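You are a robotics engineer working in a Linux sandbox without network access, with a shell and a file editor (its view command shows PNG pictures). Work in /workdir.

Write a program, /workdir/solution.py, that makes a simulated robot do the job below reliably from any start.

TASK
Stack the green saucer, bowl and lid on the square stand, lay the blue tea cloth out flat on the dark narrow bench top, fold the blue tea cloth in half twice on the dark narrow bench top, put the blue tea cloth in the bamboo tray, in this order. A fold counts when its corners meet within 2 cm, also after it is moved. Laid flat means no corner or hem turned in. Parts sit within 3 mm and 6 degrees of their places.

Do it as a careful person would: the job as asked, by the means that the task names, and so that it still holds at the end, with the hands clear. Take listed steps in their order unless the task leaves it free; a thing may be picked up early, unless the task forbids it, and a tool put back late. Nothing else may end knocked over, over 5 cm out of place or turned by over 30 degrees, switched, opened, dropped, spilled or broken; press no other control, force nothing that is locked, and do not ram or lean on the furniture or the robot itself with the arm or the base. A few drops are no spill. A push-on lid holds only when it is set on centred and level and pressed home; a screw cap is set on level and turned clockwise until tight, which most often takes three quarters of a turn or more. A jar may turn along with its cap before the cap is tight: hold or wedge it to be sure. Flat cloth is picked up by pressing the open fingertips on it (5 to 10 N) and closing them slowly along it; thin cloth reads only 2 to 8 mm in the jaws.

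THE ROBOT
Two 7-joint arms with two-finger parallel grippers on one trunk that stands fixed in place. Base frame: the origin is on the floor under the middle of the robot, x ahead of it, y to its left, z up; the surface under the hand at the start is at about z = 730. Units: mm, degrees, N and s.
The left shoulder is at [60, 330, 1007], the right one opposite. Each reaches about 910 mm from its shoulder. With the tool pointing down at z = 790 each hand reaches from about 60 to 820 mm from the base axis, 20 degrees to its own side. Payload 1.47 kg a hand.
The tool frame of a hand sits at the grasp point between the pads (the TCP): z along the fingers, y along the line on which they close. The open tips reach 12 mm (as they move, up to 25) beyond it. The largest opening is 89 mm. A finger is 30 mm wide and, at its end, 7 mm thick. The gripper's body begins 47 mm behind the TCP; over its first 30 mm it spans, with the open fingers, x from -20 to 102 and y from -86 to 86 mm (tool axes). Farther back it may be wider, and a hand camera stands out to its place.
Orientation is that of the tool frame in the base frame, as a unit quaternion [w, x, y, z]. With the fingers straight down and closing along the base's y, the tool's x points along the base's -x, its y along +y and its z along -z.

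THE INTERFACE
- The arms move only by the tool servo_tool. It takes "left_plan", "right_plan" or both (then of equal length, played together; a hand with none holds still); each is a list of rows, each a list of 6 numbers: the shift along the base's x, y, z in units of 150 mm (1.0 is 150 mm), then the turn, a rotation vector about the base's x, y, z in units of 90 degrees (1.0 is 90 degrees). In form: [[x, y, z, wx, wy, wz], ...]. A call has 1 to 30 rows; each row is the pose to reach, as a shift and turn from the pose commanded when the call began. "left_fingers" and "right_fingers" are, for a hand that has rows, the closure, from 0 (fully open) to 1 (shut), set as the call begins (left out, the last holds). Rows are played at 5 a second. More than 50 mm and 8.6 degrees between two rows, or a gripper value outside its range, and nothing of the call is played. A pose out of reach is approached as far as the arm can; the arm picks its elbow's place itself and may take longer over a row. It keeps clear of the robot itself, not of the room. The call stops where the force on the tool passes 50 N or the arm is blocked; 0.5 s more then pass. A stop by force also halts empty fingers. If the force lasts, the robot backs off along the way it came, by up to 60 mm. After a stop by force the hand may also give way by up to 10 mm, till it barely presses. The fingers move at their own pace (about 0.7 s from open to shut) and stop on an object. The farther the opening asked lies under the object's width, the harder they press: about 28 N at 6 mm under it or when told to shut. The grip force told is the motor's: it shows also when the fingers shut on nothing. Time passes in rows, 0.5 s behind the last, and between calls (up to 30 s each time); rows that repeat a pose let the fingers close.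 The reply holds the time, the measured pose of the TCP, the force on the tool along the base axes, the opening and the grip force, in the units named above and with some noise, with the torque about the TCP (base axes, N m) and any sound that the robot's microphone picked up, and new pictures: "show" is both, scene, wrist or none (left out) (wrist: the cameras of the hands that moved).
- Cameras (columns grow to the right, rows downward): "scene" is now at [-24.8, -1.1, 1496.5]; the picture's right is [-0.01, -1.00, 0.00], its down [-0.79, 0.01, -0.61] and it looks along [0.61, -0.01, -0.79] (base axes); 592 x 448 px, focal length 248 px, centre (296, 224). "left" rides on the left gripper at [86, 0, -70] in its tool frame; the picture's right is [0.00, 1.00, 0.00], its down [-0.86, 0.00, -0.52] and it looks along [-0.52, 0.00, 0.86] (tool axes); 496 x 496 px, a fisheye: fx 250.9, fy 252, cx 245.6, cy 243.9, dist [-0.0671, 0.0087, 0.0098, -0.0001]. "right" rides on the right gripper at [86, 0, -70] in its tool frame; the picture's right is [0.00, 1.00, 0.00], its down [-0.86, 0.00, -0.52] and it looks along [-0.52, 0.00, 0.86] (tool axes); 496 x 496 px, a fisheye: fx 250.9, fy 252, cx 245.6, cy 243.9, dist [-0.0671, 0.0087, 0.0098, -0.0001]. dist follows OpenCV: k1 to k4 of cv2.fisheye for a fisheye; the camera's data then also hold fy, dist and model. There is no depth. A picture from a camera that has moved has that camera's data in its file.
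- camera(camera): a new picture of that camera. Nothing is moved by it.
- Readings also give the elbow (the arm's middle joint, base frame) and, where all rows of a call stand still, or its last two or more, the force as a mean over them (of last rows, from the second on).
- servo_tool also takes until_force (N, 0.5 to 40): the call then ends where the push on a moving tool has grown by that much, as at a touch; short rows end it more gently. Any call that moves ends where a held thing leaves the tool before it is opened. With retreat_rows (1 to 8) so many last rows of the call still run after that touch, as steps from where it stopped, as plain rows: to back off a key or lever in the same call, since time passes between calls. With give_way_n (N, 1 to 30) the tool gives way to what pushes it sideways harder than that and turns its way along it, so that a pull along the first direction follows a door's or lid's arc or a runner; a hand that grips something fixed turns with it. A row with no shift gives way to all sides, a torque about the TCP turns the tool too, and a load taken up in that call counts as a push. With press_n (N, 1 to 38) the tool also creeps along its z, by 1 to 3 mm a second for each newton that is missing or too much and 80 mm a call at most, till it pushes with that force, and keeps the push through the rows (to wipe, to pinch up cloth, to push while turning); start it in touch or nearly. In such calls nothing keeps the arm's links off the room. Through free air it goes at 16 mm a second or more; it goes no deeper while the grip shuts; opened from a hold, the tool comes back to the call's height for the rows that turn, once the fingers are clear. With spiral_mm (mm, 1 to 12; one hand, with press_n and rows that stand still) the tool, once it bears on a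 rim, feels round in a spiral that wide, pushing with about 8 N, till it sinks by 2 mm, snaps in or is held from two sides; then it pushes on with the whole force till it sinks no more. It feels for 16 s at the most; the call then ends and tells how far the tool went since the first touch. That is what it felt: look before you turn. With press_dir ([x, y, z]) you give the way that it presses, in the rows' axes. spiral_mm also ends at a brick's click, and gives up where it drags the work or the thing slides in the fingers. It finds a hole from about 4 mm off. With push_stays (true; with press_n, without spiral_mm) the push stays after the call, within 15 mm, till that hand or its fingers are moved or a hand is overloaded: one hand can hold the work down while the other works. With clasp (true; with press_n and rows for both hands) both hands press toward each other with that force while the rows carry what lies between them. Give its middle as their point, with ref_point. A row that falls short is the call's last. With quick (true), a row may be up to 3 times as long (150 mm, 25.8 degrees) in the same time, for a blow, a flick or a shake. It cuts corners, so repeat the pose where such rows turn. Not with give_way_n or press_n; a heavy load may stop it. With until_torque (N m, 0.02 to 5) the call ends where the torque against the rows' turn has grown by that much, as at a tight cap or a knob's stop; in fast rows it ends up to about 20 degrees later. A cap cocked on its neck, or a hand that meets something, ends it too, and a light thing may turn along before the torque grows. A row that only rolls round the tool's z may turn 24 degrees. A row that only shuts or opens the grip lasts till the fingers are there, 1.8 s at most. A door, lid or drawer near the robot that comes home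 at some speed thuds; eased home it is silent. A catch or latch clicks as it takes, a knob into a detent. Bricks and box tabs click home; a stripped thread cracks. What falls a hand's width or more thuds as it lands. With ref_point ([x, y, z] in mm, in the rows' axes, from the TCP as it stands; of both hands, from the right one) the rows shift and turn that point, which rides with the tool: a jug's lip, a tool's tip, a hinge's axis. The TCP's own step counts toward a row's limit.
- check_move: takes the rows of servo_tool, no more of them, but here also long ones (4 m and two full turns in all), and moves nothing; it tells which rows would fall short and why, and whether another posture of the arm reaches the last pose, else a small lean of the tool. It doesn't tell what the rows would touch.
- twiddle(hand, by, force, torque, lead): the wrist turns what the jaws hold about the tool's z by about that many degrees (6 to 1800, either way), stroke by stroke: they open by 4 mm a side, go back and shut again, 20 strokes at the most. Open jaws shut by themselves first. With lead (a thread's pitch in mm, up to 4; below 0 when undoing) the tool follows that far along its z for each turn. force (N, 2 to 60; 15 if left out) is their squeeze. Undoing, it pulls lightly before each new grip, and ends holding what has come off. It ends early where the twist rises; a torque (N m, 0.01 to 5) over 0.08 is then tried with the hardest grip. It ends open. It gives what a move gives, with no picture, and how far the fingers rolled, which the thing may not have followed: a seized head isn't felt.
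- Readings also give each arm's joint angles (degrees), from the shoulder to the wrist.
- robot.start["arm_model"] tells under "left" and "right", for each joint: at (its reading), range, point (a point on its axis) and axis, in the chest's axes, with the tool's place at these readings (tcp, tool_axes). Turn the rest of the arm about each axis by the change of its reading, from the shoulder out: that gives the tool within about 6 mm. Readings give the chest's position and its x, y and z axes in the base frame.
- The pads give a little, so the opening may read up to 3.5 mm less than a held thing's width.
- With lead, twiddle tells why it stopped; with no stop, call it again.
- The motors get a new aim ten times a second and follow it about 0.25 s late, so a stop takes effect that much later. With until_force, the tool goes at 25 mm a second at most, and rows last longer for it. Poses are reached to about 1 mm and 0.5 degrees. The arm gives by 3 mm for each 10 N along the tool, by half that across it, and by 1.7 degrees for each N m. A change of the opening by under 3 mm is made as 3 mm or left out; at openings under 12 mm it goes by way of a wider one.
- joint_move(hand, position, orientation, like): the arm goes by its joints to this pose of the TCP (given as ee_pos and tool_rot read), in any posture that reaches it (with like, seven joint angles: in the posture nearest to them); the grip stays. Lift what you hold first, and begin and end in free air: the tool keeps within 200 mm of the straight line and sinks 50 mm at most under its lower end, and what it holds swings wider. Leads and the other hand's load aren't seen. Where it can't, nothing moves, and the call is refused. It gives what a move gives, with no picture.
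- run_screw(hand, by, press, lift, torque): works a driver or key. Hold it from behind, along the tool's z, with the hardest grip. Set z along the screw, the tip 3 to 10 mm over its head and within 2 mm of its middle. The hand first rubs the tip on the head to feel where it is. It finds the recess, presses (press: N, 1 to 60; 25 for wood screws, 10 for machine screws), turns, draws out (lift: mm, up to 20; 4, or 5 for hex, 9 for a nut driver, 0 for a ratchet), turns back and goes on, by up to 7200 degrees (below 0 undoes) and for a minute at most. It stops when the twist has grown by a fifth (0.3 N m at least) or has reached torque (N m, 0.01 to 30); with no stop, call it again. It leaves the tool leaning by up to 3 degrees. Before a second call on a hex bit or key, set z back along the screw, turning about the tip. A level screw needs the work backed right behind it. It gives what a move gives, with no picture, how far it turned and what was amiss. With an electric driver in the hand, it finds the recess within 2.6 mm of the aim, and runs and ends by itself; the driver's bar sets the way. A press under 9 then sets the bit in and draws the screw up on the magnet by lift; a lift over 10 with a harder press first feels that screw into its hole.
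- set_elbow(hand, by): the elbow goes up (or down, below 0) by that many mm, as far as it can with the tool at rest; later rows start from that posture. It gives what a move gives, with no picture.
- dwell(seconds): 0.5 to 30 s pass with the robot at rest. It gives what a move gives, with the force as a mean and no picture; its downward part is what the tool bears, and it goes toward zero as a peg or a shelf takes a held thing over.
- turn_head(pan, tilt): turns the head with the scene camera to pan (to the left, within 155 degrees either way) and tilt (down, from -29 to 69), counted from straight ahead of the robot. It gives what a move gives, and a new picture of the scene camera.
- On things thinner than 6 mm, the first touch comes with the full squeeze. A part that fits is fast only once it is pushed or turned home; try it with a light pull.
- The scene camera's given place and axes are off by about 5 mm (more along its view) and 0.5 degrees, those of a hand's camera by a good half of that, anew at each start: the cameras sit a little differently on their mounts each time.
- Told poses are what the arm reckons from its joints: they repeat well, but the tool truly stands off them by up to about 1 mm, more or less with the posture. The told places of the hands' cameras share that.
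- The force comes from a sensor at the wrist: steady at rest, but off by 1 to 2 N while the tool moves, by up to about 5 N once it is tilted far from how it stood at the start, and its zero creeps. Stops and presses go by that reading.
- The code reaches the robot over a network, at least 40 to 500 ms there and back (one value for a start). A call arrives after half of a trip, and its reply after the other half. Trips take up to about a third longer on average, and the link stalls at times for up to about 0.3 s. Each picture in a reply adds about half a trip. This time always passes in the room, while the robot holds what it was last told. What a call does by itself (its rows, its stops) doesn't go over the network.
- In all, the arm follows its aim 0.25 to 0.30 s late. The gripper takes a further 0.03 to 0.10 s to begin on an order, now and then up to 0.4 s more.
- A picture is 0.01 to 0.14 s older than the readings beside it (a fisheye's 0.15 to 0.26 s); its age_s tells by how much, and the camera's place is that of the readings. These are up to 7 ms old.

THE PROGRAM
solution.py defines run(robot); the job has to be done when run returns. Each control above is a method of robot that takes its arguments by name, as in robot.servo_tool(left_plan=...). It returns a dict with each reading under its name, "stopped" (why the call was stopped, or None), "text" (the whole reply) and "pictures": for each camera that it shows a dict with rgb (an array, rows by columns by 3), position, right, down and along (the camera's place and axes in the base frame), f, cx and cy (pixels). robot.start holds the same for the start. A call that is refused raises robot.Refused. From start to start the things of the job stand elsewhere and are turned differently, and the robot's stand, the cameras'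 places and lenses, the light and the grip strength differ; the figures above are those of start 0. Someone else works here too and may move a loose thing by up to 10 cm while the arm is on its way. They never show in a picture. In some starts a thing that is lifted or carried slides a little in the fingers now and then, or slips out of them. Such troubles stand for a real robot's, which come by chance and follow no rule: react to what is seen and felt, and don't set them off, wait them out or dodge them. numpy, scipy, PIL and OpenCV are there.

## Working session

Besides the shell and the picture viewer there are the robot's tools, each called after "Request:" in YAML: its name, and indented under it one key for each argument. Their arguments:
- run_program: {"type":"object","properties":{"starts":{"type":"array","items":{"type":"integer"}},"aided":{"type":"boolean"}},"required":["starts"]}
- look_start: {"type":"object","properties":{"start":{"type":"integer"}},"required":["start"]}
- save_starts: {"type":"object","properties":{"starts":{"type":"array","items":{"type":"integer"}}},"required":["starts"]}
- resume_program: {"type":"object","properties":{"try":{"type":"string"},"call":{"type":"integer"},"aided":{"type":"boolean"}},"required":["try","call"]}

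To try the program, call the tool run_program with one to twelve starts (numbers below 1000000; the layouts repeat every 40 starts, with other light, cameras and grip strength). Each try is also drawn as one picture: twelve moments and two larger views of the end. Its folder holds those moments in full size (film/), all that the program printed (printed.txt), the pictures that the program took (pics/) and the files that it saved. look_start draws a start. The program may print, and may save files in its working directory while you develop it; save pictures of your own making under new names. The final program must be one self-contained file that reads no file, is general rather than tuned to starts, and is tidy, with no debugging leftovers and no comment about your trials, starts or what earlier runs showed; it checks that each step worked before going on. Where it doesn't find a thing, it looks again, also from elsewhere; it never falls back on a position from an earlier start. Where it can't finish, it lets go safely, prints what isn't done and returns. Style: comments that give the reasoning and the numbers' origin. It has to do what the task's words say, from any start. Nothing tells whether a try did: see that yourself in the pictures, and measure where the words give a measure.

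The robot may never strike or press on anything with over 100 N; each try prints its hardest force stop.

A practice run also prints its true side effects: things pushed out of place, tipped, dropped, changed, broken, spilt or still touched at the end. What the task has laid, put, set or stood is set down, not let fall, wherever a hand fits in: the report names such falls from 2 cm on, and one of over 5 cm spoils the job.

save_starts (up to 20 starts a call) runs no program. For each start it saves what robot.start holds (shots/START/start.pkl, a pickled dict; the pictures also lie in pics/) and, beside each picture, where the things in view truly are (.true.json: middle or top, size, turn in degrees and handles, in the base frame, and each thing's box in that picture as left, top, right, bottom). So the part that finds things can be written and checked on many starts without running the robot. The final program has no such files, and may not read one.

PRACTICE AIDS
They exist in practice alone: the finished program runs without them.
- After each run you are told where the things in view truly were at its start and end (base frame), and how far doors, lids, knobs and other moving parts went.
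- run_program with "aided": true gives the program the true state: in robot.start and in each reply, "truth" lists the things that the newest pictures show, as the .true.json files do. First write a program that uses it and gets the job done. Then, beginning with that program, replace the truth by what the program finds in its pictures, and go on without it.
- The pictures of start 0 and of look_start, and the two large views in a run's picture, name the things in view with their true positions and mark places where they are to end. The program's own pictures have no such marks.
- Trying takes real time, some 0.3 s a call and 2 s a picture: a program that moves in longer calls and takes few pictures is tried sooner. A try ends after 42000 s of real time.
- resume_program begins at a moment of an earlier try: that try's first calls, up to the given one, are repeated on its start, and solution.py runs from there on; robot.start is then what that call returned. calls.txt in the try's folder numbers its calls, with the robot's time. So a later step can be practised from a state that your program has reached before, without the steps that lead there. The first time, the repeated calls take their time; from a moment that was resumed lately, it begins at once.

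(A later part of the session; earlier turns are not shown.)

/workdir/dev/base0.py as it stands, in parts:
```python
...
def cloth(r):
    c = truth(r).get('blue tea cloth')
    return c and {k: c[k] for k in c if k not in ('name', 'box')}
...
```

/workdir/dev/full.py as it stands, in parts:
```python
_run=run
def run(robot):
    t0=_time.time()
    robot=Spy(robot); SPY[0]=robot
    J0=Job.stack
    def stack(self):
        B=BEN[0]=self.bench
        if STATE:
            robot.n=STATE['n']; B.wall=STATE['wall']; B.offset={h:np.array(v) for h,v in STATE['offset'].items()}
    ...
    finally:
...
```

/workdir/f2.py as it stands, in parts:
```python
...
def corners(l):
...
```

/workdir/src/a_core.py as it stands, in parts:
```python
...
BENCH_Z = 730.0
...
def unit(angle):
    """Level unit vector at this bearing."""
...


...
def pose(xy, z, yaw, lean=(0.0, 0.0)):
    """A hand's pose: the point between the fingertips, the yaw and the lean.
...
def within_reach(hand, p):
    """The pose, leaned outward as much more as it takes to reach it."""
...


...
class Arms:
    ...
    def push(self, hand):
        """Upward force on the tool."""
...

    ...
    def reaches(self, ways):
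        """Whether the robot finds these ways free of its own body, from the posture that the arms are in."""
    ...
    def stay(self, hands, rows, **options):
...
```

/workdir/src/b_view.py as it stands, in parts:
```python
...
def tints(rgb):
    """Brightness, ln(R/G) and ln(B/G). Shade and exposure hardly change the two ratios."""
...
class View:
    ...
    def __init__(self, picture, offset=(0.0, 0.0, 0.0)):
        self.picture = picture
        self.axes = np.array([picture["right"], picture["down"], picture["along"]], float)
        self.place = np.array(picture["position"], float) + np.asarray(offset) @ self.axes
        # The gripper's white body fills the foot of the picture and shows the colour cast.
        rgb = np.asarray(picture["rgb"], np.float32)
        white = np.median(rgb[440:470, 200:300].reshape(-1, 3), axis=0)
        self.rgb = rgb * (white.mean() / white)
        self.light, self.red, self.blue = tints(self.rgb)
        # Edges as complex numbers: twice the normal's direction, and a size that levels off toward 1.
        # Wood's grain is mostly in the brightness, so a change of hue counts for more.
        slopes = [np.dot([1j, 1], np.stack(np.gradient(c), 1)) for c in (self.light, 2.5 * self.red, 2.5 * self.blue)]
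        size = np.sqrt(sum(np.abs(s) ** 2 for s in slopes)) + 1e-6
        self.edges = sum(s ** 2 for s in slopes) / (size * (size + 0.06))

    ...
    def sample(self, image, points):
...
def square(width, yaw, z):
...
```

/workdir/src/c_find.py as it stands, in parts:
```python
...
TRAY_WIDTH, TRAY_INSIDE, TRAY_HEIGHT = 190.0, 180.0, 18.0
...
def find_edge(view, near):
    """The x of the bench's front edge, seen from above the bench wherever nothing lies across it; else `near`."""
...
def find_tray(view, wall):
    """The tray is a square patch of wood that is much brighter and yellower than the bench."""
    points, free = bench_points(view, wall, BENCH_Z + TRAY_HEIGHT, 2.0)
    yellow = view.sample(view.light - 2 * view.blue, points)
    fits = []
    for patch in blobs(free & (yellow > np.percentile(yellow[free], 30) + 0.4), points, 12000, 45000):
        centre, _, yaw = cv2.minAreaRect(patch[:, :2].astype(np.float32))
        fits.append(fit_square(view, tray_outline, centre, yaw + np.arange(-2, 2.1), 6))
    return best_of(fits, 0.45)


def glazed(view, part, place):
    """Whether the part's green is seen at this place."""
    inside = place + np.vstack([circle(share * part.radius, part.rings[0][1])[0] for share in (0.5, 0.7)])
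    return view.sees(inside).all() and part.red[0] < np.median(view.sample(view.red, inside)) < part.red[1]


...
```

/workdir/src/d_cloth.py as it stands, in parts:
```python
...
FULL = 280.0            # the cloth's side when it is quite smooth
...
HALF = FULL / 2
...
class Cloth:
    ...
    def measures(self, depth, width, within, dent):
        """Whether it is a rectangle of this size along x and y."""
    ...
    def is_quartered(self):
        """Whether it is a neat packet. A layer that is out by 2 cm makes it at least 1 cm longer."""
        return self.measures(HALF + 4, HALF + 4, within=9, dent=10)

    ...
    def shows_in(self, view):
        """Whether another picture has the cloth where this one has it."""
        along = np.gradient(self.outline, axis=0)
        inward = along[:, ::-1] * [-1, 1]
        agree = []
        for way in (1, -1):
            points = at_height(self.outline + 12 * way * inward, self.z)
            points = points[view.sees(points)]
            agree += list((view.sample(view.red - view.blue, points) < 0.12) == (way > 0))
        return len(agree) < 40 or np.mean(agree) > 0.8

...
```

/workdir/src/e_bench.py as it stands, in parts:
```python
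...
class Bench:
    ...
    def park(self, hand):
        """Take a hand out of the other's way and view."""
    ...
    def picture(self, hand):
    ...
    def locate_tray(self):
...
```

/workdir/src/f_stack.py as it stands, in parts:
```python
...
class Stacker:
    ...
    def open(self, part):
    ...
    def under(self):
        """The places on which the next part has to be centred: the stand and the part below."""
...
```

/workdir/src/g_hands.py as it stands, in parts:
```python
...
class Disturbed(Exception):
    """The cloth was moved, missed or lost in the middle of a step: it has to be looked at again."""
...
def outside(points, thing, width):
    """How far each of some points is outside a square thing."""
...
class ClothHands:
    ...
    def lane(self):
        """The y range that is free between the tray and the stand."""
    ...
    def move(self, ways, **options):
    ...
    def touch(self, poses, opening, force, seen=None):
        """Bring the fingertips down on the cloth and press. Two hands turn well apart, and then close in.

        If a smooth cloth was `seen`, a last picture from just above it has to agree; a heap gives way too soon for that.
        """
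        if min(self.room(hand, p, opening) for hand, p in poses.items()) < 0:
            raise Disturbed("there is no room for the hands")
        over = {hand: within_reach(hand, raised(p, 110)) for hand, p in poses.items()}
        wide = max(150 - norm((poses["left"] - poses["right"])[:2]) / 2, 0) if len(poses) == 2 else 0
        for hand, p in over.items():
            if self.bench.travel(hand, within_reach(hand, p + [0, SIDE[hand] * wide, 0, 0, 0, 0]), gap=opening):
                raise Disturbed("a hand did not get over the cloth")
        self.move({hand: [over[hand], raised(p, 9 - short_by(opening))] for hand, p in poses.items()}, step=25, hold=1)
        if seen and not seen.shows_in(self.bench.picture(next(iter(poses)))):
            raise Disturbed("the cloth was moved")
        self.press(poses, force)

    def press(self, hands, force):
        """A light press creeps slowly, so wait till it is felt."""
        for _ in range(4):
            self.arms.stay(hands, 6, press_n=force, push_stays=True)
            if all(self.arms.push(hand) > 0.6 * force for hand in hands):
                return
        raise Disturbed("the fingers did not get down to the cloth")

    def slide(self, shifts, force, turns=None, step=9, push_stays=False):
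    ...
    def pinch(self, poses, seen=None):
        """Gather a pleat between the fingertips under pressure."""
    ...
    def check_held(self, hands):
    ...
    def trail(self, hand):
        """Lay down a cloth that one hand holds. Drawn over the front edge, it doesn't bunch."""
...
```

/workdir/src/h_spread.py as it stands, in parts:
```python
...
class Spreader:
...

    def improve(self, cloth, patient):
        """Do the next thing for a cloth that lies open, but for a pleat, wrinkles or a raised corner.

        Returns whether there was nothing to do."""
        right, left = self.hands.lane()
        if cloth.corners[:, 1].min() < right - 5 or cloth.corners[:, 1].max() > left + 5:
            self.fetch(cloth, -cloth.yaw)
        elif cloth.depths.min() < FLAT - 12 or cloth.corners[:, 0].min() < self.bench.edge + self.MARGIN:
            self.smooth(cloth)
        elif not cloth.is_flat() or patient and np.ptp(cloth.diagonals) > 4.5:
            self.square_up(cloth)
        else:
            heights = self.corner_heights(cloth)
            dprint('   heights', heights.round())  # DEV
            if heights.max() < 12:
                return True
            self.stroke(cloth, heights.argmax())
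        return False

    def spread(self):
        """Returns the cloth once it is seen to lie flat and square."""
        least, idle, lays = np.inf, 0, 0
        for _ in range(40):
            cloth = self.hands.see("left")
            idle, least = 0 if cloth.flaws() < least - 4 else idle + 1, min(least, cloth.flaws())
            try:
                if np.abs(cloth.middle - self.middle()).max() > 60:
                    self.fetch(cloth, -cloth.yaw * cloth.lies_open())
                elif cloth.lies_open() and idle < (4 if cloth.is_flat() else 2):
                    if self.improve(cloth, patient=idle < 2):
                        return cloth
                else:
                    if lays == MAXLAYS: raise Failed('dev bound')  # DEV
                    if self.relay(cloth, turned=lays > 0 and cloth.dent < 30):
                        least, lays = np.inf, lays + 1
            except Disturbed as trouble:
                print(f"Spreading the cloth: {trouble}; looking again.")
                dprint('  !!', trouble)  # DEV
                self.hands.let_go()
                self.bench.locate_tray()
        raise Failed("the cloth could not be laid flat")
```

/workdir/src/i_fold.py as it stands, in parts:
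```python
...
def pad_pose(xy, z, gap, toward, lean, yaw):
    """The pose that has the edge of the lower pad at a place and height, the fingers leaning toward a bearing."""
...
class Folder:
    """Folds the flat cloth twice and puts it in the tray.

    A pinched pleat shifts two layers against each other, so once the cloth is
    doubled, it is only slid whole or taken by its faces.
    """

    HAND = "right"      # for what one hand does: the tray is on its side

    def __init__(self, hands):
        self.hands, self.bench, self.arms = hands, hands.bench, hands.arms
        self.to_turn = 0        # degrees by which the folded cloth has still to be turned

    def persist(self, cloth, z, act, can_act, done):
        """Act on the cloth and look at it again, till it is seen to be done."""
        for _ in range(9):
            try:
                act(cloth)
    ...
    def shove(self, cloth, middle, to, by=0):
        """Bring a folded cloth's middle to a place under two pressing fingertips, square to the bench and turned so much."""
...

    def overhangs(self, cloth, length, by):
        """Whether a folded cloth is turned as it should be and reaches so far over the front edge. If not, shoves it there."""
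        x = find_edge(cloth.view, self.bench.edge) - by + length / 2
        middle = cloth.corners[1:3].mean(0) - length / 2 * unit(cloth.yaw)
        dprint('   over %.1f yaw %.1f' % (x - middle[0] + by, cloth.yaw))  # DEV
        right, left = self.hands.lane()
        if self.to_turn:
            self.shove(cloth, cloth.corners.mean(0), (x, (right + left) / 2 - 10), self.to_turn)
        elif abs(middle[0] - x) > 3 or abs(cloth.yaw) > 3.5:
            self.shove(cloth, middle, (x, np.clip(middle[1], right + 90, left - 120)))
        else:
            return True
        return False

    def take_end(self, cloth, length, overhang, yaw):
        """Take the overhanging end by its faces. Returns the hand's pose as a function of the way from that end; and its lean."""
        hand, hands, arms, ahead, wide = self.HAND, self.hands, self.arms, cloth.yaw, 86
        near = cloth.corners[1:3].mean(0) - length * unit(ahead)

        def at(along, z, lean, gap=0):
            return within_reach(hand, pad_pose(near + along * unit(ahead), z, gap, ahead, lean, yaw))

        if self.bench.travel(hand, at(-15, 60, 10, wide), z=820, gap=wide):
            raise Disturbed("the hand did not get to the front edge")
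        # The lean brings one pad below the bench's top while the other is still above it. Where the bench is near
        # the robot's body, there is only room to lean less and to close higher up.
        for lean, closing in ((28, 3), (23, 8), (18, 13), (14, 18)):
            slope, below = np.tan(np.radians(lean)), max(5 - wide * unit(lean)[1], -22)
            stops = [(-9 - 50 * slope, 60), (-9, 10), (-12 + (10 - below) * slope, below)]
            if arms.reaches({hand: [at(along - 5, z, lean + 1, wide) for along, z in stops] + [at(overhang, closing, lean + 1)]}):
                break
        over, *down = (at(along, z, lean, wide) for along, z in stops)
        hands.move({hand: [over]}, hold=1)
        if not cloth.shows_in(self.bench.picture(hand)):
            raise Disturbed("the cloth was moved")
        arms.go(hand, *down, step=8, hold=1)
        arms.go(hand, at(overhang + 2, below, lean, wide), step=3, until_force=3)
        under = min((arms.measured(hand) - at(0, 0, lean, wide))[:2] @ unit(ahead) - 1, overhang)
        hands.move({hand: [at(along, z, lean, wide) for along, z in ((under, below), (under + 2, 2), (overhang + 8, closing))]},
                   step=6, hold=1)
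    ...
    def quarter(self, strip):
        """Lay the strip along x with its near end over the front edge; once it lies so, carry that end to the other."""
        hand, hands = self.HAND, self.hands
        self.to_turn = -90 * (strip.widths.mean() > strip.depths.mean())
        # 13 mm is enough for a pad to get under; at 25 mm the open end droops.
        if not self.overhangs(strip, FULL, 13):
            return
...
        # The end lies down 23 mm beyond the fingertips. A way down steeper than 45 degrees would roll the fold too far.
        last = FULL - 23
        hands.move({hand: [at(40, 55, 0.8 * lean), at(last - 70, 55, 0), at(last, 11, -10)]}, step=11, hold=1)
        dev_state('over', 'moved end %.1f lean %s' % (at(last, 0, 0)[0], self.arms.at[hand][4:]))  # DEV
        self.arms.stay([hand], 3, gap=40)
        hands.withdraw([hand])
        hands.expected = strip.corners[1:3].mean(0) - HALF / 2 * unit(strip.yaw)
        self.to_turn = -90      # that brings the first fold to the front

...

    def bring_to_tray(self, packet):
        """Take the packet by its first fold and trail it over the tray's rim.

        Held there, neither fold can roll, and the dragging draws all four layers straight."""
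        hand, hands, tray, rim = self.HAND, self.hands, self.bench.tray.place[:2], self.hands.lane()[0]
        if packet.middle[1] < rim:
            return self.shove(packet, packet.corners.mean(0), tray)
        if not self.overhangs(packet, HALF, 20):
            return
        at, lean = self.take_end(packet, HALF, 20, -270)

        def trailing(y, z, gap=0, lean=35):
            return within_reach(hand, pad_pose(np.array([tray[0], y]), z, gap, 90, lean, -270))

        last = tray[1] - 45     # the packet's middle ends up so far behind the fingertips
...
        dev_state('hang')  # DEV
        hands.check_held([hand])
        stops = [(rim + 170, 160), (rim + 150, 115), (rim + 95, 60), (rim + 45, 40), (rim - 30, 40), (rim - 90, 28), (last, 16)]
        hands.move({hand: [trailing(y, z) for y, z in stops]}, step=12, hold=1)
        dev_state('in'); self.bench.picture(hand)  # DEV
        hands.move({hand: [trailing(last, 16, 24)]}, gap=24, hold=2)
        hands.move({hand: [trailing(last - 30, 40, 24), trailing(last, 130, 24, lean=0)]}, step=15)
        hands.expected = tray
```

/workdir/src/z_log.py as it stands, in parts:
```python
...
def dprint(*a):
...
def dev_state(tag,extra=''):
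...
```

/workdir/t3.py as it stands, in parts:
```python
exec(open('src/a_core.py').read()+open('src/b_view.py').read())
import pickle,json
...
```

```bash
cd /workdir && python3 - <<'E'
def sub(f,a,b):
    s=open('src/'+f).read(); assert s.count(a)==1,(f,a,s.count(a)); open('src/'+f,'w').write(s.replace(a,b))
sub('c_find.py','''def glazed(view, part, place):''','''def shows_tray(view, tray):
    """Whether a picture from within the tray has its far and left rims to within 10 mm of their places."""
    inner, outer = (square(TRAY_WIDTH + margin, tray.yaw, TRAY_HEIGHT)[0] for margin in (-20, 20))
    contrast = np.subtract(*(view.sample(view.yellow, points + tray.place) for points in (inner, outer)))
    return all(np.percentile(contrast[side], 25) > 0.2 for side in (outer[:, :2] > TRAY_WIDTH / 2).T)


def glazed(view, part, place):''')
sub('c_find.py','view.sample(view.light - 2 * view.blue, points)','view.sample(view.yellow, points)')
sub('b_view.py','''        self.light, self.red, self.blue = tints(self.rgb)
''','''        self.light, self.red, self.blue = tints(self.rgb)
        self.warm, self.yellow = self.red - self.blue, self.light - 2 * self.blue   # high for all wood; for bamboo
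''')
for f in ('c_find.py','d_cloth.py'):
    s=open('src/'+f).read().replace('view.red - view.blue','view.warm'); open('src/'+f,'w').write(s)
sub('d_cloth.py','return self.measures(HALF + 4, HALF + 4, within=9, dent=10)','return self.measures(HALF + 1, HALF + 1, within=10.5, dent=10)')
sub('g_hands.py','''        """A light press creeps slowly, so wait till it is felt."""
        for _ in range(4):
            self.arms.stay(hands, 6, press_n=force, push_stays=True)
            if all(self.arms.push(hand) > 0.6 * force for hand in hands):
                return
        raise Disturbed("the fingers did not get down to the cloth")
''','''        """A light press creeps slowly, so wait till it is felt. Returns whether it was."""
        for _ in range(4):
            self.arms.stay(hands, 6, press_n=force, push_stays=True)
            if all(self.arms.push(hand) > 0.6 * force for hand in hands):
                return True
        dprint('   press', [(self.arms.readings[h + '_contact_force'], self.arms.at[h].round(1)) for h in hands])  # DEV
        return False
''')
sub('g_hands.py','''        self.press(poses, force)

''','''        if not self.press(poses, force):
            raise Disturbed("the fingers did not get down to the cloth")

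''')
s=open('src/i_fold.py').read()
i,j=s.index('    def overhangs('),s.index('    def take_end(')
s=s[:i]+'''    def overhang(self, cloth, length, wanted):
        """How far a folded cloth reaches over the front edge, if it lies as wanted. Else shoves it there and returns None."""
        edge = find_edge(cloth.view, self.bench.edge)
        x = max(edge - wanted, self.NEAREST_END) + length / 2
        middle = cloth.corners[1:3].mean(0) - length / 2 * unit(cloth.yaw)
        dprint('   over %.1f yaw %.1f' % (edge + length / 2 - middle[0], cloth.yaw))  # DEV
        right, left = self.hands.lane()
        if self.to_turn:
            self.shove(cloth, cloth.corners.mean(0), (x, (right + left) / 2 - 10), self.to_turn)
        elif abs(middle[0] - x) > 3 or abs(cloth.yaw) > 3.5:
            self.shove(cloth, middle, (x, np.clip(middle[1], right + 90, left - 120)))
        else:
            return edge + length / 2 - middle[0]
        return None

'''+s[j:]
s=s.replace('''    HAND = "right"      # for what one hand does: the tray is on its side
''','''    HAND = "right"      # for what one hand does: the tray is on its side
    NEAREST_END = 191.0  # x: the robot keeps a finger 183 mm out from its own stand, and the finger has to pass the end
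''')
i,j=s.index('        # The lean brings one pad'),s.index('        over, *down')
s=s[:i]+'''        # The lean brings one pad below the bench's top while the other is still above it. Near the robot's body
        # there is only room to lean less and to go less deep.
        for lean, below in ((28, -22), (23, -22), (20, -7)):
            slope, closing = np.tan(np.radians(lean)), 17 - lean / 2
            stops = [(-9 - 50 * slope, 60), (-9, 10), (-12 + (10 - below) * slope, below)]
            if arms.reaches({hand: [at(along - 5, z, lean + 1, wide) for along, z in stops] + [at(overhang, closing, lean + 1)]}):
                break
'''+s[j:]
s=s.replace('''        if not self.overhangs(strip, FULL, 13):
            return
        at, lean = self.take_end(strip, FULL, 13, -90)''','''        overhang = self.overhang(strip, FULL, 13)
        if overhang is None:
            return
        at, lean = self.take_end(strip, FULL, overhang, -90)''')
i=s.index('    def bring_to_tray(')
s=s[:i]+'''    def trailing(self, y, z, gap=0, lean=35):
        """The pose that holds the packet in line with the tray's middle, the fingers pointing back along the way in."""
        return within_reach(self.HAND, pad_pose(np.array([self.bench.tray.place[0], y]), z, gap, 90, lean, -270))

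    def trail_in(self):
        """Brush the hanging packet onto the bench and draw it over the tray's rim. Returns the y at which the fingers end."""
        rim, left = self.hands.lane()
        start, last = min(rim + 250, left - 45), self.bench.tray.place[1] - 45    # its middle trails 45 mm behind
        # It hangs down by 120 mm. If it meets the bench steeply, the hem of the foremost layer may be turned under.
        stops = [(start, 160), (start - 5, 128), (0.45 * rim + 0.55 * start, 95), (rim + 70, 55), (rim + 35, 40),
                 (rim - 30, 40), (rim - 90, 28), (last, 16)]
        self.hands.move({self.HAND: [self.trailing(y, z) for y, z in stops]}, step=12, hold=1)
        dev_state('in')  # DEV
        return last

    def bring_to_tray(self, packet):
        """Take the packet by its first fold and trail it into the tray.

        Held there, neither fold can roll, and the dragging draws all four layers straight."""
        hand, hands, bench = self.HAND, self.hands, self.bench
        if outside(packet.middle, bench.tray, TRAY_INSIDE) < 0:
            return self.shove(packet, packet.corners.mean(0), bench.tray.place[:2])
        overhang = self.overhang(packet, HALF, 20)
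        if overhang is None:
            return
        at, lean = self.take_end(packet, HALF, overhang, -270)
        hands.move({hand: [at(50, 90, lean), at(100, 160, 10)]}, step=15)
        dev_state('hang')  # DEV
        for _ in range(3):
            hands.check_held([hand])
            last = self.trail_in()
            if shows_tray(bench.picture(hand), bench.tray):
                break
            print("The tray is no longer where it was; looking for it.")
            dprint('  !! tray moved')  # DEV
            hands.move({hand: [self.trailing(last + 30, 70), self.trailing(last + 90, 170, lean=10)]}, step=15)
            bench.locate_tray()
        else:
            raise Disturbed("the tray keeps moving")
        hands.move({hand: [self.trailing(last, 16, 24)]}, gap=24, hold=2)
        hands.move({hand: [self.trailing(last - 30, 40, 24), self.trailing(last, 130, 24, lean=0)]}, step=15)
        hands.expected = bench.tray.place[:2]
'''
open('src/i_fold.py','w').write(s)
sub('h_spread.py','''    def improve(self, cloth, patient):''','''    def take_out(self, cloth):
        """Lift the cloth out of the tray by its top layer, near the corner where the hems end."""
        place = self.bench.tray.place[:2] + np.clip(cloth.middle + 30 - self.bench.tray.place[:2], -45, 45)
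        self.bench.park("left")
        self.hands.pinch({"right": within_reach("right", pose(place, BENCH_Z + 10, -135))})
        self.hands.trail("right")

    def improve(self, cloth, patient):''')
sub('h_spread.py','''                if np.abs(cloth.middle - self.middle()).max() > 60:
''','''                if outside(cloth.middle, self.bench.tray, TRAY_WIDTH) < 0:
                    self.take_out(cloth)
                elif np.abs(cloth.middle - self.middle()).max() > 60:
''')
E
cat > dev/t1.py <<'E'
exec(open('/workdir/dev/full.py').read()) if 0 else None
E
cat dev/full.py > dev/t1.py; cat >> dev/t1.py <<'E'
_ti=Folder.trail_in
def trail_in(self):
    H=self.hands; rim,left=H.lane(); start=min(rim+250,left-45)
    if not getattr(self,'done',0):
        self.done=1
        for k in range(4):
            for v in 'AB':
                stops=[(rim+170,160),(rim+150,115),(rim+95,60),(rim+45,40)] if v=='A' else [(start,160),(start-5,128),(.45*rim+.55*start,95),(rim+70,55),(rim+35,40)]
                H.move({'right':[self.trailing(y,z) for y,z in stops]},step=12,hold=1); self.bench.picture('right'); dev_state('td'+v)
                H.move({'right':[self.trailing(rim+90,110),self.trailing(rim+150,165)]},step=20,hold=1)
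    return _ti(self)
Folder.trail_in=trail_in
E
./mk.sh t1
```

```text
(no output)
```

Request:
run_program:
  starts: [41,43,54,35,0,2,6,9,11,12,27,32]
  aided: true

```text
start 41: the program ran to its end; ended at 356 s after 202 calls; force stops 0; side effects: none; picture: runs/080_start41/film.png
truly, at the start (base frame, mm): square brewing stand middle [482.0, 231.0, 737.0], turned -56.0 degrees; green saucer middle [543.0, 388.0, 739.0], turned 115.0 degrees; brewing bowl middle [338.0, 314.0, 753.0], turned 161.0 degrees; brewing bowl lid middle [320.0, 195.0, 743.0], turned -113.0 degrees; blue tea cloth middle [406.0, 14.0, 746.0], its own corners [[394.0, -30.0, 731.0], [380.0, 67.0, 732.0], [483.0, 100.0, 731.0], [424.0, -120.0, 731.0]], 35% lying open; dark narrow bench top top [424.0, -265.0, 730.0], turned -90.0 degrees; cloth tray top [400.0, -255.0, 735.0], turned -90.0 degrees; bamboo tray middle [400.0, -255.0, 739.0], turned -90.0 degrees; lotus bud middle [327.0, 712.0, 796.0], turned -90.0 degrees
truly, at the end (base frame, mm): square brewing stand middle [482.0, 231.0, 737.0], turned -56.0 degrees; green saucer middle [481.0, 231.0, 748.0], turned 160.0 degrees; brewing bowl middle [480.0, 231.0, 767.0], turned 161.0 degrees; brewing bowl lid middle [481.0, 230.0, 797.0], turned -113.0 degrees; blue tea cloth middle [406.0, -15.0, 734.0], its own corners [[489.0, 45.0, 737.0], [452.0, 51.0, 732.0], [460.0, 51.0, 731.0], [481.0, 47.0, 742.0]], 28% lying open; dark narrow bench top top [424.0, -265.0, 730.0], turned -90.0 degrees; cloth tray top [400.0, -255.0, 735.0], turned -90.0 degrees; bamboo tray middle [400.0, -255.0, 739.0], turned -90.0 degrees; lotus bud middle [327.0, 712.0, 796.0], turned -90.0 degrees; small pink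 petal middle [258.0, 731.0, 769.0], turned 0.0 degrees; small pink petal middle [188.0, 697.0, 769.0], turned 0.0 degrees
The folds are not neat; laying the cloth flat again.
Stopping: dev bound.
Not done: fold the cloth twice; put the cloth in the tray.

start 43: the program ran to its end; ended at 572 s after 280 calls; force stops 0; side effects: none; picture: runs/080_start43/film.png
truly, at the start (base frame, mm): square brewing stand middle [500.0, 214.0, 737.0], turned 87.0 degrees; green saucer middle [555.0, 359.0, 739.0], turned -66.0 degrees; brewing bowl middle [322.0, 198.0, 753.0], turned 87.0 degrees; brewing bowl lid middle [343.0, 411.0, 743.0], turned 29.0 degrees; blue tea cloth middle [510.0, 43.0, 748.0], its own corners [[496.0, -15.0, 731.0], [488.0, 99.0, 731.0], [565.0, 134.0, 731.0], [536.0, -85.0, 731.0]], 32% lying open; dark narrow bench top top [424.0, -265.0, 730.0], turned -90.0 degrees; cloth tray top [400.0, -255.0, 735.0], turned -90.0 degrees; bamboo tray middle [400.0, -255.0, 739.0], turned -90.0 degrees; upper lantern storey middle [310.0, -455.0, 750.0], turned -90.0 degrees; finished pagoda lantern middle [578.0, -530.0, 869.0], turned -90.0 degrees
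truly, at the end (base frame, mm): square brewing stand middle [500.0, 214.0, 737.0], turned 87.0 degrees; green saucer middle [499.0, 214.0, 748.0], turned -7.0 degrees; brewing bowl middle [500.0, 213.0, 767.0], turned 87.0 degrees; brewing bowl lid middle [500.0, 213.0, 797.0], turned 29.0 degrees; blue tea cloth middle [398.0, -262.0, 740.0], its own corners [[470.0, -203.0, 744.0], [468.0, -198.0, 736.0], [461.0, -199.0, 736.0], [446.0, -190.0, 736.0]], 26% lying open; dark narrow bench top top [424.0, -265.0, 730.0], turned -90.0 degrees; cloth tray top [400.0, -255.0, 735.0], turned -90.0 degrees; upper lantern storey middle [310.0, -455.0, 750.0], turned -90.0 degrees; large lantern roof middle [435.0, -500.0, 753.0], turned -90.0 degrees; finished pagoda lantern middle [578.0, -530.0, 869.0], turned -90.0 degrees; bamboo tray middle [400.0, -255.0, 739.0], turned -90.0 degrees; lantern floor middle [310.0, -555.0, 745.0], turned -90.0 degrees; lotus bud middle [327.0, 713.0, 796.0], turned -90.0 degrees; lantern plinth middle [440.0, -680.0, 748.0], turned -90.0 degrees; frog finial middle [300.0, -670.0, 746.0], turned -90.0 degrees; small pink petal middle [258.0, 731.0, 769.0], turned 0.0 degrees
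The job is done.

start 54: the program ran to its end; ended at 651 s after 329 calls; force stops 0; side effects: none; picture: runs/080_start54/film.png
truly, at the start (base frame, mm): square brewing stand middle [450.0, 235.0, 737.0], turned 70.0 degrees; green saucer middle [540.0, 384.0, 739.0], turned -53.0 degrees; brewing bowl middle [341.0, 385.0, 753.0], turned 80.0 degrees; brewing bowl lid middle [280.0, 249.0, 743.0], turned 8.0 degrees; blue tea cloth middle [492.0, 17.0, 746.0], its own corners [[465.0, -48.0, 731.0], [453.0, 80.0, 732.0], [569.0, 110.0, 737.0], [497.0, -109.0, 731.0]], 34% lying open; dark narrow bench top top [424.0, -265.0, 730.0], turned -90.0 degrees; cloth tray top [400.0, -255.0, 735.0], turned -90.0 degrees; bamboo tray middle [400.0, -255.0, 739.0], turned -90.0 degrees
truly, at the end (base frame, mm): square brewing stand middle [450.0, 235.0, 737.0], turned 70.0 degrees; green saucer middle [450.0, 235.0, 748.0], turned -15.0 degrees; brewing bowl middle [450.0, 236.0, 767.0], turned 80.0 degrees; brewing bowl lid middle [450.0, 235.0, 797.0], turned 8.0 degrees; blue tea cloth middle [400.0, -257.0, 739.0], its own corners [[475.0, -192.0, 736.0], [455.0, -181.0, 736.0], [469.0, -206.0, 738.0], [457.0, -193.0, 739.0]], 27% lying open; dark narrow bench top top [424.0, -265.0, 730.0], turned -90.0 degrees; cloth tray top [400.0, -255.0, 735.0], turned -90.0 degrees; upper lantern storey middle [310.0, -455.0, 750.0], turned -90.0 degrees; large lantern roof middle [435.0, -500.0, 753.0], turned -90.0 degrees; finished pagoda lantern middle [578.0, -530.0, 869.0], turned -90.0 degrees; bamboo tray middle [400.0, -255.0, 739.0], turned -90.0 degrees; lantern floor middle [310.0, -555.0, 745.0], turned -90.0 degrees; lotus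 bud middle [327.0, 713.0, 796.0], turned -90.0 degrees; lantern plinth middle [440.0, -680.0, 748.0], turned -90.0 degrees; frog finial middle [300.0, -670.0, 746.0], turned -90.0 degrees; small pink petal middle [258.0, 731.0, 769.0], turned 0.0 degrees
The job is done.

start 35: the program ran to its end; ended at 684 s after 297 calls; force stops 0; side effects: none; picture: runs/080_start35/film.png
truly, at the start (base frame, mm): square brewing stand middle [365.0, 161.0, 737.0], turned 158.0 degrees; green saucer middle [505.0, 395.0, 739.0], turned -130.0 degrees; brewing bowl middle [338.0, 474.0, 753.0], turned 42.0 degrees; brewing bowl lid middle [362.0, 310.0, 743.0], turned 84.0 degrees; blue tea cloth middle [571.0, 38.0, 747.0], its own corners [[573.0, -5.0, 731.0], [548.0, 92.0, 731.0], [624.0, 138.0, 731.0], [610.0, -95.0, 731.0]], 35% lying open; dark narrow bench top top [474.0, -215.0, 730.0], turned -90.0 degrees; cloth tray top [450.0, -205.0, 735.0], turned -90.0 degrees; bamboo tray middle [450.0, -205.0, 739.0], turned -90.0 degrees; upper lantern storey middle [360.0, -405.0, 750.0], turned -90.0 degrees; large lantern roof middle [485.0, -450.0, 753.0], turned -90.0 degrees; finished pagoda lantern middle [627.0, -480.0, 869.0], turned -90.0 degrees
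truly, at the end (base frame, mm): square brewing stand middle [362.0, 162.0, 737.0], turned 159.0 degrees; green saucer middle [362.0, 162.0, 748.0], turned -130.0 degrees; brewing bowl middle [361.0, 162.0, 767.0], turned 42.0 degrees; brewing bowl lid middle [361.0, 162.0, 797.0], turned 84.0 degrees; blue tea cloth middle [450.0, -205.0, 737.0], its own corners [[518.0, -141.0, 736.0], [512.0, -140.0, 736.0], [512.0, -139.0, 740.0], [514.0, -140.0, 739.0]], 27% lying open; dark narrow bench top top [474.0, -215.0, 730.0], turned -90.0 degrees; cloth tray top [450.0, -205.0, 735.0], turned -90.0 degrees; upper lantern storey middle [360.0, -405.0, 750.0], turned -90.0 degrees; large lantern roof middle [485.0, -450.0, 753.0], turned -90.0 degrees; lantern floor middle [360.0, -505.0, 745.0], turned -90.0 degrees; finished pagoda lantern middle [627.0, -480.0, 869.0], turned -90.0 degrees; bamboo tray middle [450.0, -205.0, 739.0], turned -90.0 degrees; frog finial middle [350.0, -620.0, 746.0], turned -90.0 degrees; lantern plinth middle [489.0, -630.0, 748.0], turned -90.0 degrees; lotus bud middle [377.0, 762.0, 796.0], turned -90.0 degrees; red candle middle [360.0, -740.0, 742.0], turned -90.0 degrees
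The job is done.

start 0: the program ran to its end; ended at 670 s after 333 calls; force stops 0; side effects: none; picture: runs/080_start0/film.png
truly, at the start (base frame, mm): square brewing stand middle [685.0, 291.0, 737.0], turned -162.0 degrees; green saucer middle [679.0, 449.0, 739.0], turned 128.0 degrees; brewing bowl middle [478.0, 407.0, 753.0], turned 20.0 degrees; brewing bowl lid middle [516.0, 250.0, 743.0], turned 66.0 degrees; blue tea cloth middle [691.0, 57.0, 746.0], its own corners [[672.0, 9.0, 731.0], [674.0, 114.0, 731.0], [755.0, 147.0, 731.0], [699.0, -77.0, 731.0]], 33% lying open; dark narrow bench top top [624.0, -265.0, 730.0], turned -90.0 degrees; cloth tray top [600.0, -255.0, 735.0], turned -90.0 degrees; bamboo tray middle [600.0, -255.0, 739.0], turned -90.0 degrees
truly, at the end (base frame, mm): square brewing stand middle [685.0, 291.0, 737.0], turned -162.0 degrees; green saucer middle [685.0, 291.0, 748.0], turned 129.0 degrees; brewing bowl middle [684.0, 292.0, 767.0], turned 20.0 degrees; brewing bowl lid middle [684.0, 291.0, 797.0], turned 66.0 degrees; blue tea cloth middle [599.0, -256.0, 738.0], its own corners [[659.0, -194.0, 743.0], [633.0, -228.0, 737.0], [663.0, -190.0, 736.0], [662.0, -188.0, 736.0]], 27% lying open; dark narrow bench top top [624.0, -265.0, 730.0], turned -90.0 degrees; cloth tray top [600.0, -255.0, 735.0], turned -90.0 degrees; upper lantern storey middle [510.0, -455.0, 750.0], turned -90.0 degrees; lantern floor middle [510.0, -555.0, 745.0], turned -90.0 degrees; bamboo tray middle [600.0, -255.0, 739.0], turned -90.0 degrees; large lantern roof middle [635.0, -500.0, 753.0], turned -90.0 degrees; small pink petal middle [388.0, 697.0, 769.0], turned 0.0 degrees; lotus bud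 middle [527.0, 713.0, 796.0], turned -90.0 degrees; frog finial middle [500.0, -670.0, 746.0], turned -90.0 degrees; small pink petal middle [458.0, 731.0, 769.0], turned 0.0 degrees; finished pagoda lantern middle [778.0, -530.0, 869.0], turned -90.0 degrees
The job is done.

start 2: the program ran to its end; ended at 541 s after 261 calls; force stops 0; side effects: none; picture: runs/080_start2/film.png
truly, at the start (base frame, mm): square brewing stand middle [672.0, 284.0, 737.0], turned 116.0 degrees; green saucer middle [727.0, 459.0, 739.0], turned -75.0 degrees; brewing bowl middle [538.0, 424.0, 753.0], turned -180.0 degrees; brewing bowl lid middle [502.0, 169.0, 743.0], turned -29.0 degrees; blue tea cloth middle [722.0, 45.0, 746.0], its own corners [[710.0, 3.0, 731.0], [691.0, 120.0, 732.0], [833.0, 89.0, 731.0], [754.0, -59.0, 731.0]], 29% lying open; dark narrow bench top top [624.0, -215.0, 730.0], turned -90.0 degrees; cloth tray top [600.0, -205.0, 735.0], turned -90.0 degrees; bamboo tray middle [600.0, -205.0, 739.0], turned -90.0 degrees; upper lantern storey middle [510.0, -405.0, 750.0], turned -90.0 degrees
truly, at the end (base frame, mm): square brewing stand middle [672.0, 284.0, 737.0], turned 116.0 degrees; green saucer middle [673.0, 285.0, 748.0], turned -71.0 degrees; brewing bowl middle [672.0, 285.0, 767.0], turned -180.0 degrees; brewing bowl lid middle [673.0, 284.0, 797.0], turned -29.0 degrees; blue tea cloth middle [602.0, -202.0, 738.0], its own corners [[669.0, -136.0, 737.0], [668.0, -139.0, 736.0], [664.0, -139.0, 736.0], [662.0, -136.0, 741.0]], 26% lying open; dark narrow bench top top [624.0, -215.0, 730.0], turned -90.0 degrees; cloth tray top [600.0, -205.0, 735.0], turned -90.0 degrees; upper lantern storey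 middle [510.0, -405.0, 750.0], turned -90.0 degrees; lantern floor middle [510.0, -505.0, 745.0], turned -90.0 degrees; large lantern roof middle [635.0, -450.0, 753.0], turned -90.0 degrees; frog finial middle [500.0, -620.0, 746.0], turned -90.0 degrees; bamboo tray middle [600.0, -205.0, 739.0], turned -90.0 degrees; finished pagoda lantern middle [778.0, -480.0, 869.0], turned -90.0 degrees; lantern plinth middle [640.0, -630.0, 748.0], turned -90.0 degrees; small pink petal middle [388.0, 747.0, 769.0], turned 0.0 degrees; lotus bud middle [527.0, 763.0, 796.0], turned -90.0 degrees
The job is done.

start 6: the program ran to its end; ended at 630 s after 298 calls; force stops 0; side effects: none; picture: runs/080_start6/film.png
truly, at the start (base frame, mm): square brewing stand middle [621.0, 270.0, 737.0], turned 74.0 degrees; green saucer middle [609.0, 428.0, 739.0], turned 171.0 degrees; brewing bowl middle [466.0, 370.0, 753.0], turned -72.0 degrees; brewing bowl lid middle [477.0, 158.0, 743.0], turned -143.0 degrees; blue tea cloth middle [649.0, 62.0, 751.0], its own corners [[614.0, 22.0, 731.0], [609.0, 139.0, 731.0], [636.0, 106.0, 773.0], [679.0, -36.0, 731.0]], 25% lying open; dark narrow bench top top [624.0, -265.0, 730.0], turned -90.0 degrees; cloth tray top [600.0, -255.0, 735.0], turned -90.0 degrees; bamboo tray middle [600.0, -255.0, 739.0], turned -90.0 degrees
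truly, at the end (base frame, mm): square brewing stand middle [621.0, 270.0, 737.0], turned 74.0 degrees; green saucer middle [620.0, 269.0, 748.0], turned 167.0 degrees; brewing bowl middle [619.0, 270.0, 767.0], turned -72.0 degrees; brewing bowl lid middle [620.0, 270.0, 797.0], turned -145.0 degrees; blue tea cloth middle [560.0, 14.0, 731.0], its own corners [[690.0, 158.0, 736.0], [704.0, -115.0, 732.0], [429.0, -130.0, 731.0], [430.0, 134.0, 739.0]], 100% lying open; dark narrow bench top top [624.0, -265.0, 730.0], turned -90.0 degrees; cloth tray top [600.0, -255.0, 735.0], turned -90.0 degrees; upper lantern storey middle [510.0, -455.0, 750.0], turned -90.0 degrees; lantern floor middle [510.0, -555.0, 745.0], turned -90.0 degrees; bamboo tray middle [600.0, -255.0, 739.0], turned -90.0 degrees; large lantern roof middle [635.0, -500.0, 753.0], turned -90.0 degrees; frog finial middle [500.0, -670.0, 746.0], turned -90.0 degrees; finished pagoda lantern middle [777.0, -530.0, 869.0], turned -90.0 degrees
Stopping: dev bound.
Not done: lay the cloth flat; fold the cloth twice; put the cloth in the tray.

start 9: the program ran to its end; ended at 631 s after 290 calls; force stops 0; side effects: none; picture: runs/080_start9/film.png
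truly, at the start (base frame, mm): square brewing stand middle [678.0, 211.0, 737.0], turned 95.0 degrees; green saucer middle [724.0, 374.0, 739.0], turned -124.0 degrees; brewing bowl middle [523.0, 362.0, 753.0], turned 172.0 degrees; brewing bowl lid middle [522.0, 214.0, 743.0], turned 133.0 degrees; blue tea cloth middle [675.0, 5.0, 747.0], its own corners [[670.0, -41.0, 731.0], [666.0, 62.0, 731.0], [746.0, 94.0, 731.0], [693.0, -123.0, 731.0]], 31% lying open; dark narrow bench top top [624.0, -265.0, 730.0], turned -90.0 degrees; cloth tray top [600.0, -255.0, 735.0], turned -90.0 degrees; bamboo tray middle [600.0, -255.0, 739.0], turned -90.0 degrees; upper lantern storey middle [510.0, -455.0, 750.0], turned -90.0 degrees
truly, at the end (base frame, mm): square brewing stand middle [678.0, 211.0, 737.0], turned 95.0 degrees; green saucer middle [678.0, 210.0, 748.0], turned -120.0 degrees; brewing bowl middle [678.0, 210.0, 767.0], turned 172.0 degrees; brewing bowl lid middle [678.0, 211.0, 797.0], turned 133.0 degrees; blue tea cloth middle [603.0, -254.0, 738.0], its own corners [[670.0, -187.0, 737.0], [663.0, -187.0, 737.0], [665.0, -187.0, 736.0], [660.0, -185.0, 738.0]], 26% lying open; dark narrow bench top top [624.0, -265.0, 730.0], turned -90.0 degrees; cloth tray top [600.0, -255.0, 735.0], turned -90.0 degrees; upper lantern storey middle [510.0, -455.0, 750.0], turned -90.0 degrees; lantern floor middle [510.0, -555.0, 745.0], turned -90.0 degrees; bamboo tray middle [600.0, -255.0, 739.0], turned -90.0 degrees; large lantern roof middle [635.0, -500.0, 753.0], turned -90.0 degrees; small pink petal middle [388.0, 697.0, 769.0], turned 0.0 degrees; lotus bud middle [527.0, 713.0, 796.0], turned -90.0 degrees; frog finial middle [500.0, -670.0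, 746.0], turned -90.0 degrees; small pink petal middle [458.0, 731.0, 769.0], turned 0.0 degrees; finished pagoda lantern middle [778.0, -530.0, 869.0], turned -90.0 degrees
The job is done.

start 11: the program ran to its end; ended at 947 s after 404 calls; force stops 0; side effects: none; picture: runs/080_start11/film.png
truly, at the start (base frame, mm): square brewing stand middle [723.0, 255.0, 737.0], turned 80.0 degrees; green saucer middle [719.0, 441.0, 739.0], turned 27.0 degrees; brewing bowl middle [514.0, 250.0, 753.0], turned 79.0 degrees; brewing bowl lid middle [472.0, 349.0, 743.0], turned 113.0 degrees; blue tea cloth middle [715.0, -17.0, 747.0], its own corners [[718.0, -65.0, 731.0], [691.0, 45.0, 731.0], [784.0, 66.0, 731.0], [745.0, -142.0, 731.0]], 30% lying open; dark narrow bench top top [624.0, -265.0, 730.0], turned -90.0 degrees; cloth tray top [600.0, -255.0, 735.0], turned -90.0 degrees; bamboo tray middle [600.0, -255.0, 739.0], turned -90.0 degrees; upper lantern storey middle [510.0, -455.0, 750.0], turned -90.0 degrees
truly, at the end (base frame, mm): square brewing stand middle [723.0, 255.0, 737.0], turned 80.0 degrees; green saucer middle [724.0, 254.0, 748.0], turned 27.0 degrees; brewing bowl middle [723.0, 254.0, 767.0], turned 79.0 degrees; brewing bowl lid middle [723.0, 255.0, 797.0], turned 113.0 degrees; blue tea cloth middle [600.0, -257.0, 738.0], its own corners [[667.0, -191.0, 738.0], [664.0, -193.0, 737.0], [667.0, -192.0, 736.0], [654.0, -188.0, 740.0]], 26% lying open; dark narrow bench top top [624.0, -265.0, 730.0], turned -90.0 degrees; cloth tray top [600.0, -255.0, 735.0], turned -90.0 degrees; upper lantern storey middle [510.0, -455.0, 750.0], turned -90.0 degrees; lantern floor middle [510.0, -555.0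, 745.0], turned -90.0 degrees; bamboo tray middle [600.0, -255.0, 739.0], turned -90.0 degrees; large lantern roof middle [635.0, -500.0, 753.0], turned -90.0 degrees; small pink petal middle [388.0, 697.0, 769.0], turned 0.0 degrees; lotus bud middle [527.0, 713.0, 796.0], turned -90.0 degrees; frog finial middle [500.0, -670.0, 746.0], turned -90.0 degrees; small pink petal middle [458.0, 731.0, 769.0], turned 0.0 degrees; finished pagoda lantern middle [778.0, -530.0, 869.0], turned -90.0 degrees
The job is done.

start 12: the program ran to its end; ended at 753 s after 371 calls; force stops 0; side effects: none; picture: runs/080_start12/film.png
truly, at the start (base frame, mm): square brewing stand middle [628.0, 218.0, 737.0], turned 102.0 degrees; green saucer middle [614.0, 388.0, 739.0], turned 115.0 degrees; brewing bowl middle [482.0, 377.0, 753.0], turned 146.0 degrees; brewing bowl lid middle [466.0, 239.0, 743.0], turned 166.0 degrees; blue tea cloth middle [634.0, 11.0, 747.0], its own corners [[591.0, -41.0, 731.0], [603.0, 75.0, 731.0], [698.0, -14.0, 760.0], [655.0, -121.0, 731.0]], 31% lying open; dark narrow bench top top [624.0, -265.0, 730.0], turned -90.0 degrees; cloth tray top [600.0, -255.0, 735.0], turned -90.0 degrees; bamboo tray middle [600.0, -255.0, 739.0], turned -90.0 degrees; upper lantern storey middle [510.0, -455.0, 750.0], turned -90.0 degrees
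truly, at the end (base frame, mm): square brewing stand middle [628.0, 218.0, 737.0], turned 102.0 degrees; green saucer middle [628.0, 217.0, 748.0], turned 68.0 degrees; brewing bowl middle [628.0, 217.0, 767.0], turned 135.0 degrees; brewing bowl lid middle [629.0, 218.0, 797.0], turned 166.0 degrees; blue tea cloth middle [601.0, -252.0, 738.0], its own corners [[663.0, -195.0, 745.0], [668.0, -195.0, 740.0], [666.0, -185.0, 736.0], [665.0, -183.0, 736.0]], 27% lying open; dark narrow bench top top [624.0, -265.0, 730.0], turned -90.0 degrees; cloth tray top [600.0, -255.0, 735.0], turned -90.0 degrees; bamboo tray middle [600.0, -255.0, 739.0], turned -90.0 degrees; upper lantern storey middle [510.0, -455.0, 750.0], turned -90.0 degrees; large lantern roof middle [635.0, -500.0, 753.0], turned -90.0 degrees; finished pagoda lantern middle [778.0, -530.0, 869.0], turned -90.0 degrees; lantern floor middle [510.0, -555.0, 745.0], turned -90.0 degrees; small pink petal middle [388.0, 697.0, 769.0], turned 0.0 degrees; lotus bud middle [527.0, 713.0, 796.0], turned -90.0 degrees; small pink petal middle [458.0, 731.0, 769.0], turned 0.0 degrees; small pink petal middle [388.0, 765.0, 769.0], turned 0.0 degrees
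The folds are not neat; laying the cloth flat again.
Stopping: dev bound.
Not done: put the cloth in the tray.

start 27: the program ran to its end; ended at 1023 s after 419 calls; force stops 0; side effects: none; picture: runs/080_start27/film.png
truly, at the start (base frame, mm): square brewing stand middle [726.0, 199.0, 737.0], turned -67.0 degrees; green saucer middle [768.0, 401.0, 739.0], turned 50.0 degrees; brewing bowl middle [622.0, 358.0, 753.0], turned -130.0 degrees; brewing bowl lid middle [569.0, 234.0, 743.0], turned -73.0 degrees; blue tea cloth middle [777.0, 60.0, 745.0], its own corners [[768.0, 8.0, 731.0], [742.0, 120.0, 731.0], [881.0, 114.0, 731.0], [794.0, -67.0, 731.0]], 30% lying open; dark narrow bench top top [724.0, -265.0, 730.0], turned -90.0 degrees; cloth tray top [700.0, -255.0, 735.0], turned -90.0 degrees; small pink petal middle [488.0, 697.0, 769.0], turned 0.0 degrees; small pink petal middle [488.0, 765.0, 769.0], turned 0.0 degrees; small pink petal middle [558.0, 731.0, 769.0], turned 0.0 degrees; small pink petal middle [488.0, 833.0, 769.0], turned 0.0 degrees; lotus bud middle [627.0, 713.0, 796.0], turned -90.0 degrees; petal rack middle [553.0, 765.0, 740.0], turned -90.0 degrees; small pink petal middle [558.0, 799.0, 769.0], turned 0.0 degrees; seed pod middle [628.0, 825.0, 771.0], turned 90.0 degrees; bamboo tray middle [700.0, -255.0, 739.0], turned -90.0 degrees
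truly, at the end (base frame, mm): square brewing stand middle [727.0, 199.0, 737.0], turned -67.0 degrees; green saucer middle [727.0, 199.0, 748.0], turned 45.0 degrees; brewing bowl middle [727.0, 200.0, 767.0], turned -131.0 degrees; brewing bowl lid middle [727.0, 201.0, 797.0], turned -79.0 degrees; blue tea cloth middle [698.0, -256.0, 738.0], its own corners [[760.0, -188.0, 738.0], [761.0, -189.0, 736.0], [764.0, -191.0, 736.0], [760.0, -188.0, 736.0]], 27% lying open; dark narrow bench top top [724.0, -265.0, 730.0], turned -90.0 degrees; cloth tray top [700.0, -255.0, 735.0], turned -90.0 degrees; upper lantern storey middle [610.0, -455.0, 750.0], turned -90.0 degrees; lantern floor middle [610.0, -555.0, 745.0], turned -90.0 degrees; small pink petal middle [488.0, 697.0, 769.0], turned 0.0 degrees; bamboo tray middle [700.0, -255.0, 739.0], turned -90.0 degrees; frog finial middle [600.0, -670.0, 746.0], turned -90.0 degrees; lotus bud middle [627.0, 713.0, 796.0], turned -90.0 degrees; large lantern roof middle [735.0, -500.0, 753.0], turned -90.0 degrees; small pink petal middle [558.0, 731.0, 769.0], turned 0.0 degrees
Spreading the cloth: the fingers are empty; looking again.
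The job is done.

start 32: the program ran to its end; ended at 596 s after 282 calls; force stops 0; side effects: none; picture: runs/080_start32/film.png
truly, at the start (base frame, mm): square brewing stand middle [548.0, 199.0, 737.0], turned 180.0 degrees; green saucer middle [671.0, 455.0, 739.0], turned -135.0 degrees; brewing bowl middle [524.0, 510.0, 753.0], turned 169.0 degrees; brewing bowl lid middle [522.0, 413.0, 743.0], turned 60.0 degrees; blue tea cloth middle [741.0, 96.0, 746.0], its own corners [[746.0, 44.0, 731.0], [696.0, 150.0, 731.0], [823.0, 196.0, 731.0], [768.0, -34.0, 731.0]], 36% lying open; dark narrow bench top top [674.0, -165.0, 730.0], turned -90.0 degrees; cloth tray top [650.0, -155.0, 735.0], turned -90.0 degrees; bamboo tray middle [650.0, -155.0, 739.0], turned -90.0 degrees; upper lantern storey middle [560.0, -355.0, 750.0], turned -90.0 degrees
truly, at the end (base frame, mm): square brewing stand middle [550.0, 198.0, 737.0], turned 179.0 degrees; green saucer middle [551.0, 197.0, 748.0], turned -136.0 degrees; brewing bowl middle [551.0, 198.0, 767.0], turned 168.0 degrees; brewing bowl lid middle [551.0, 198.0, 797.0], turned 59.0 degrees; blue tea cloth middle [652.0, -158.0, 738.0], its own corners [[719.0, -93.0, 737.0], [718.0, -96.0, 737.0], [719.0, -95.0, 736.0], [712.0, -91.0, 738.0]], 26% lying open; dark narrow bench top top [674.0, -165.0, 730.0], turned -90.0 degrees; cloth tray top [650.0, -155.0, 735.0], turned -90.0 degrees; upper lantern storey middle [560.0, -355.0, 750.0], turned -90.0 degrees; lantern floor middle [560.0, -455.0, 745.0], turned -90.0 degrees; frog finial middle [550.0, -570.0, 746.0], turned -90.0 degrees; large lantern roof middle [685.0, -400.0, 753.0], turned -90.0 degrees; bamboo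 tray middle [650.0, -155.0, 739.0], turned -90.0 degrees; red candle middle [560.0, -690.0, 742.0], turned -90.0 degrees; lantern plinth middle [689.0, -580.0, 748.0], turned -90.0 degrees
The job is done.
```

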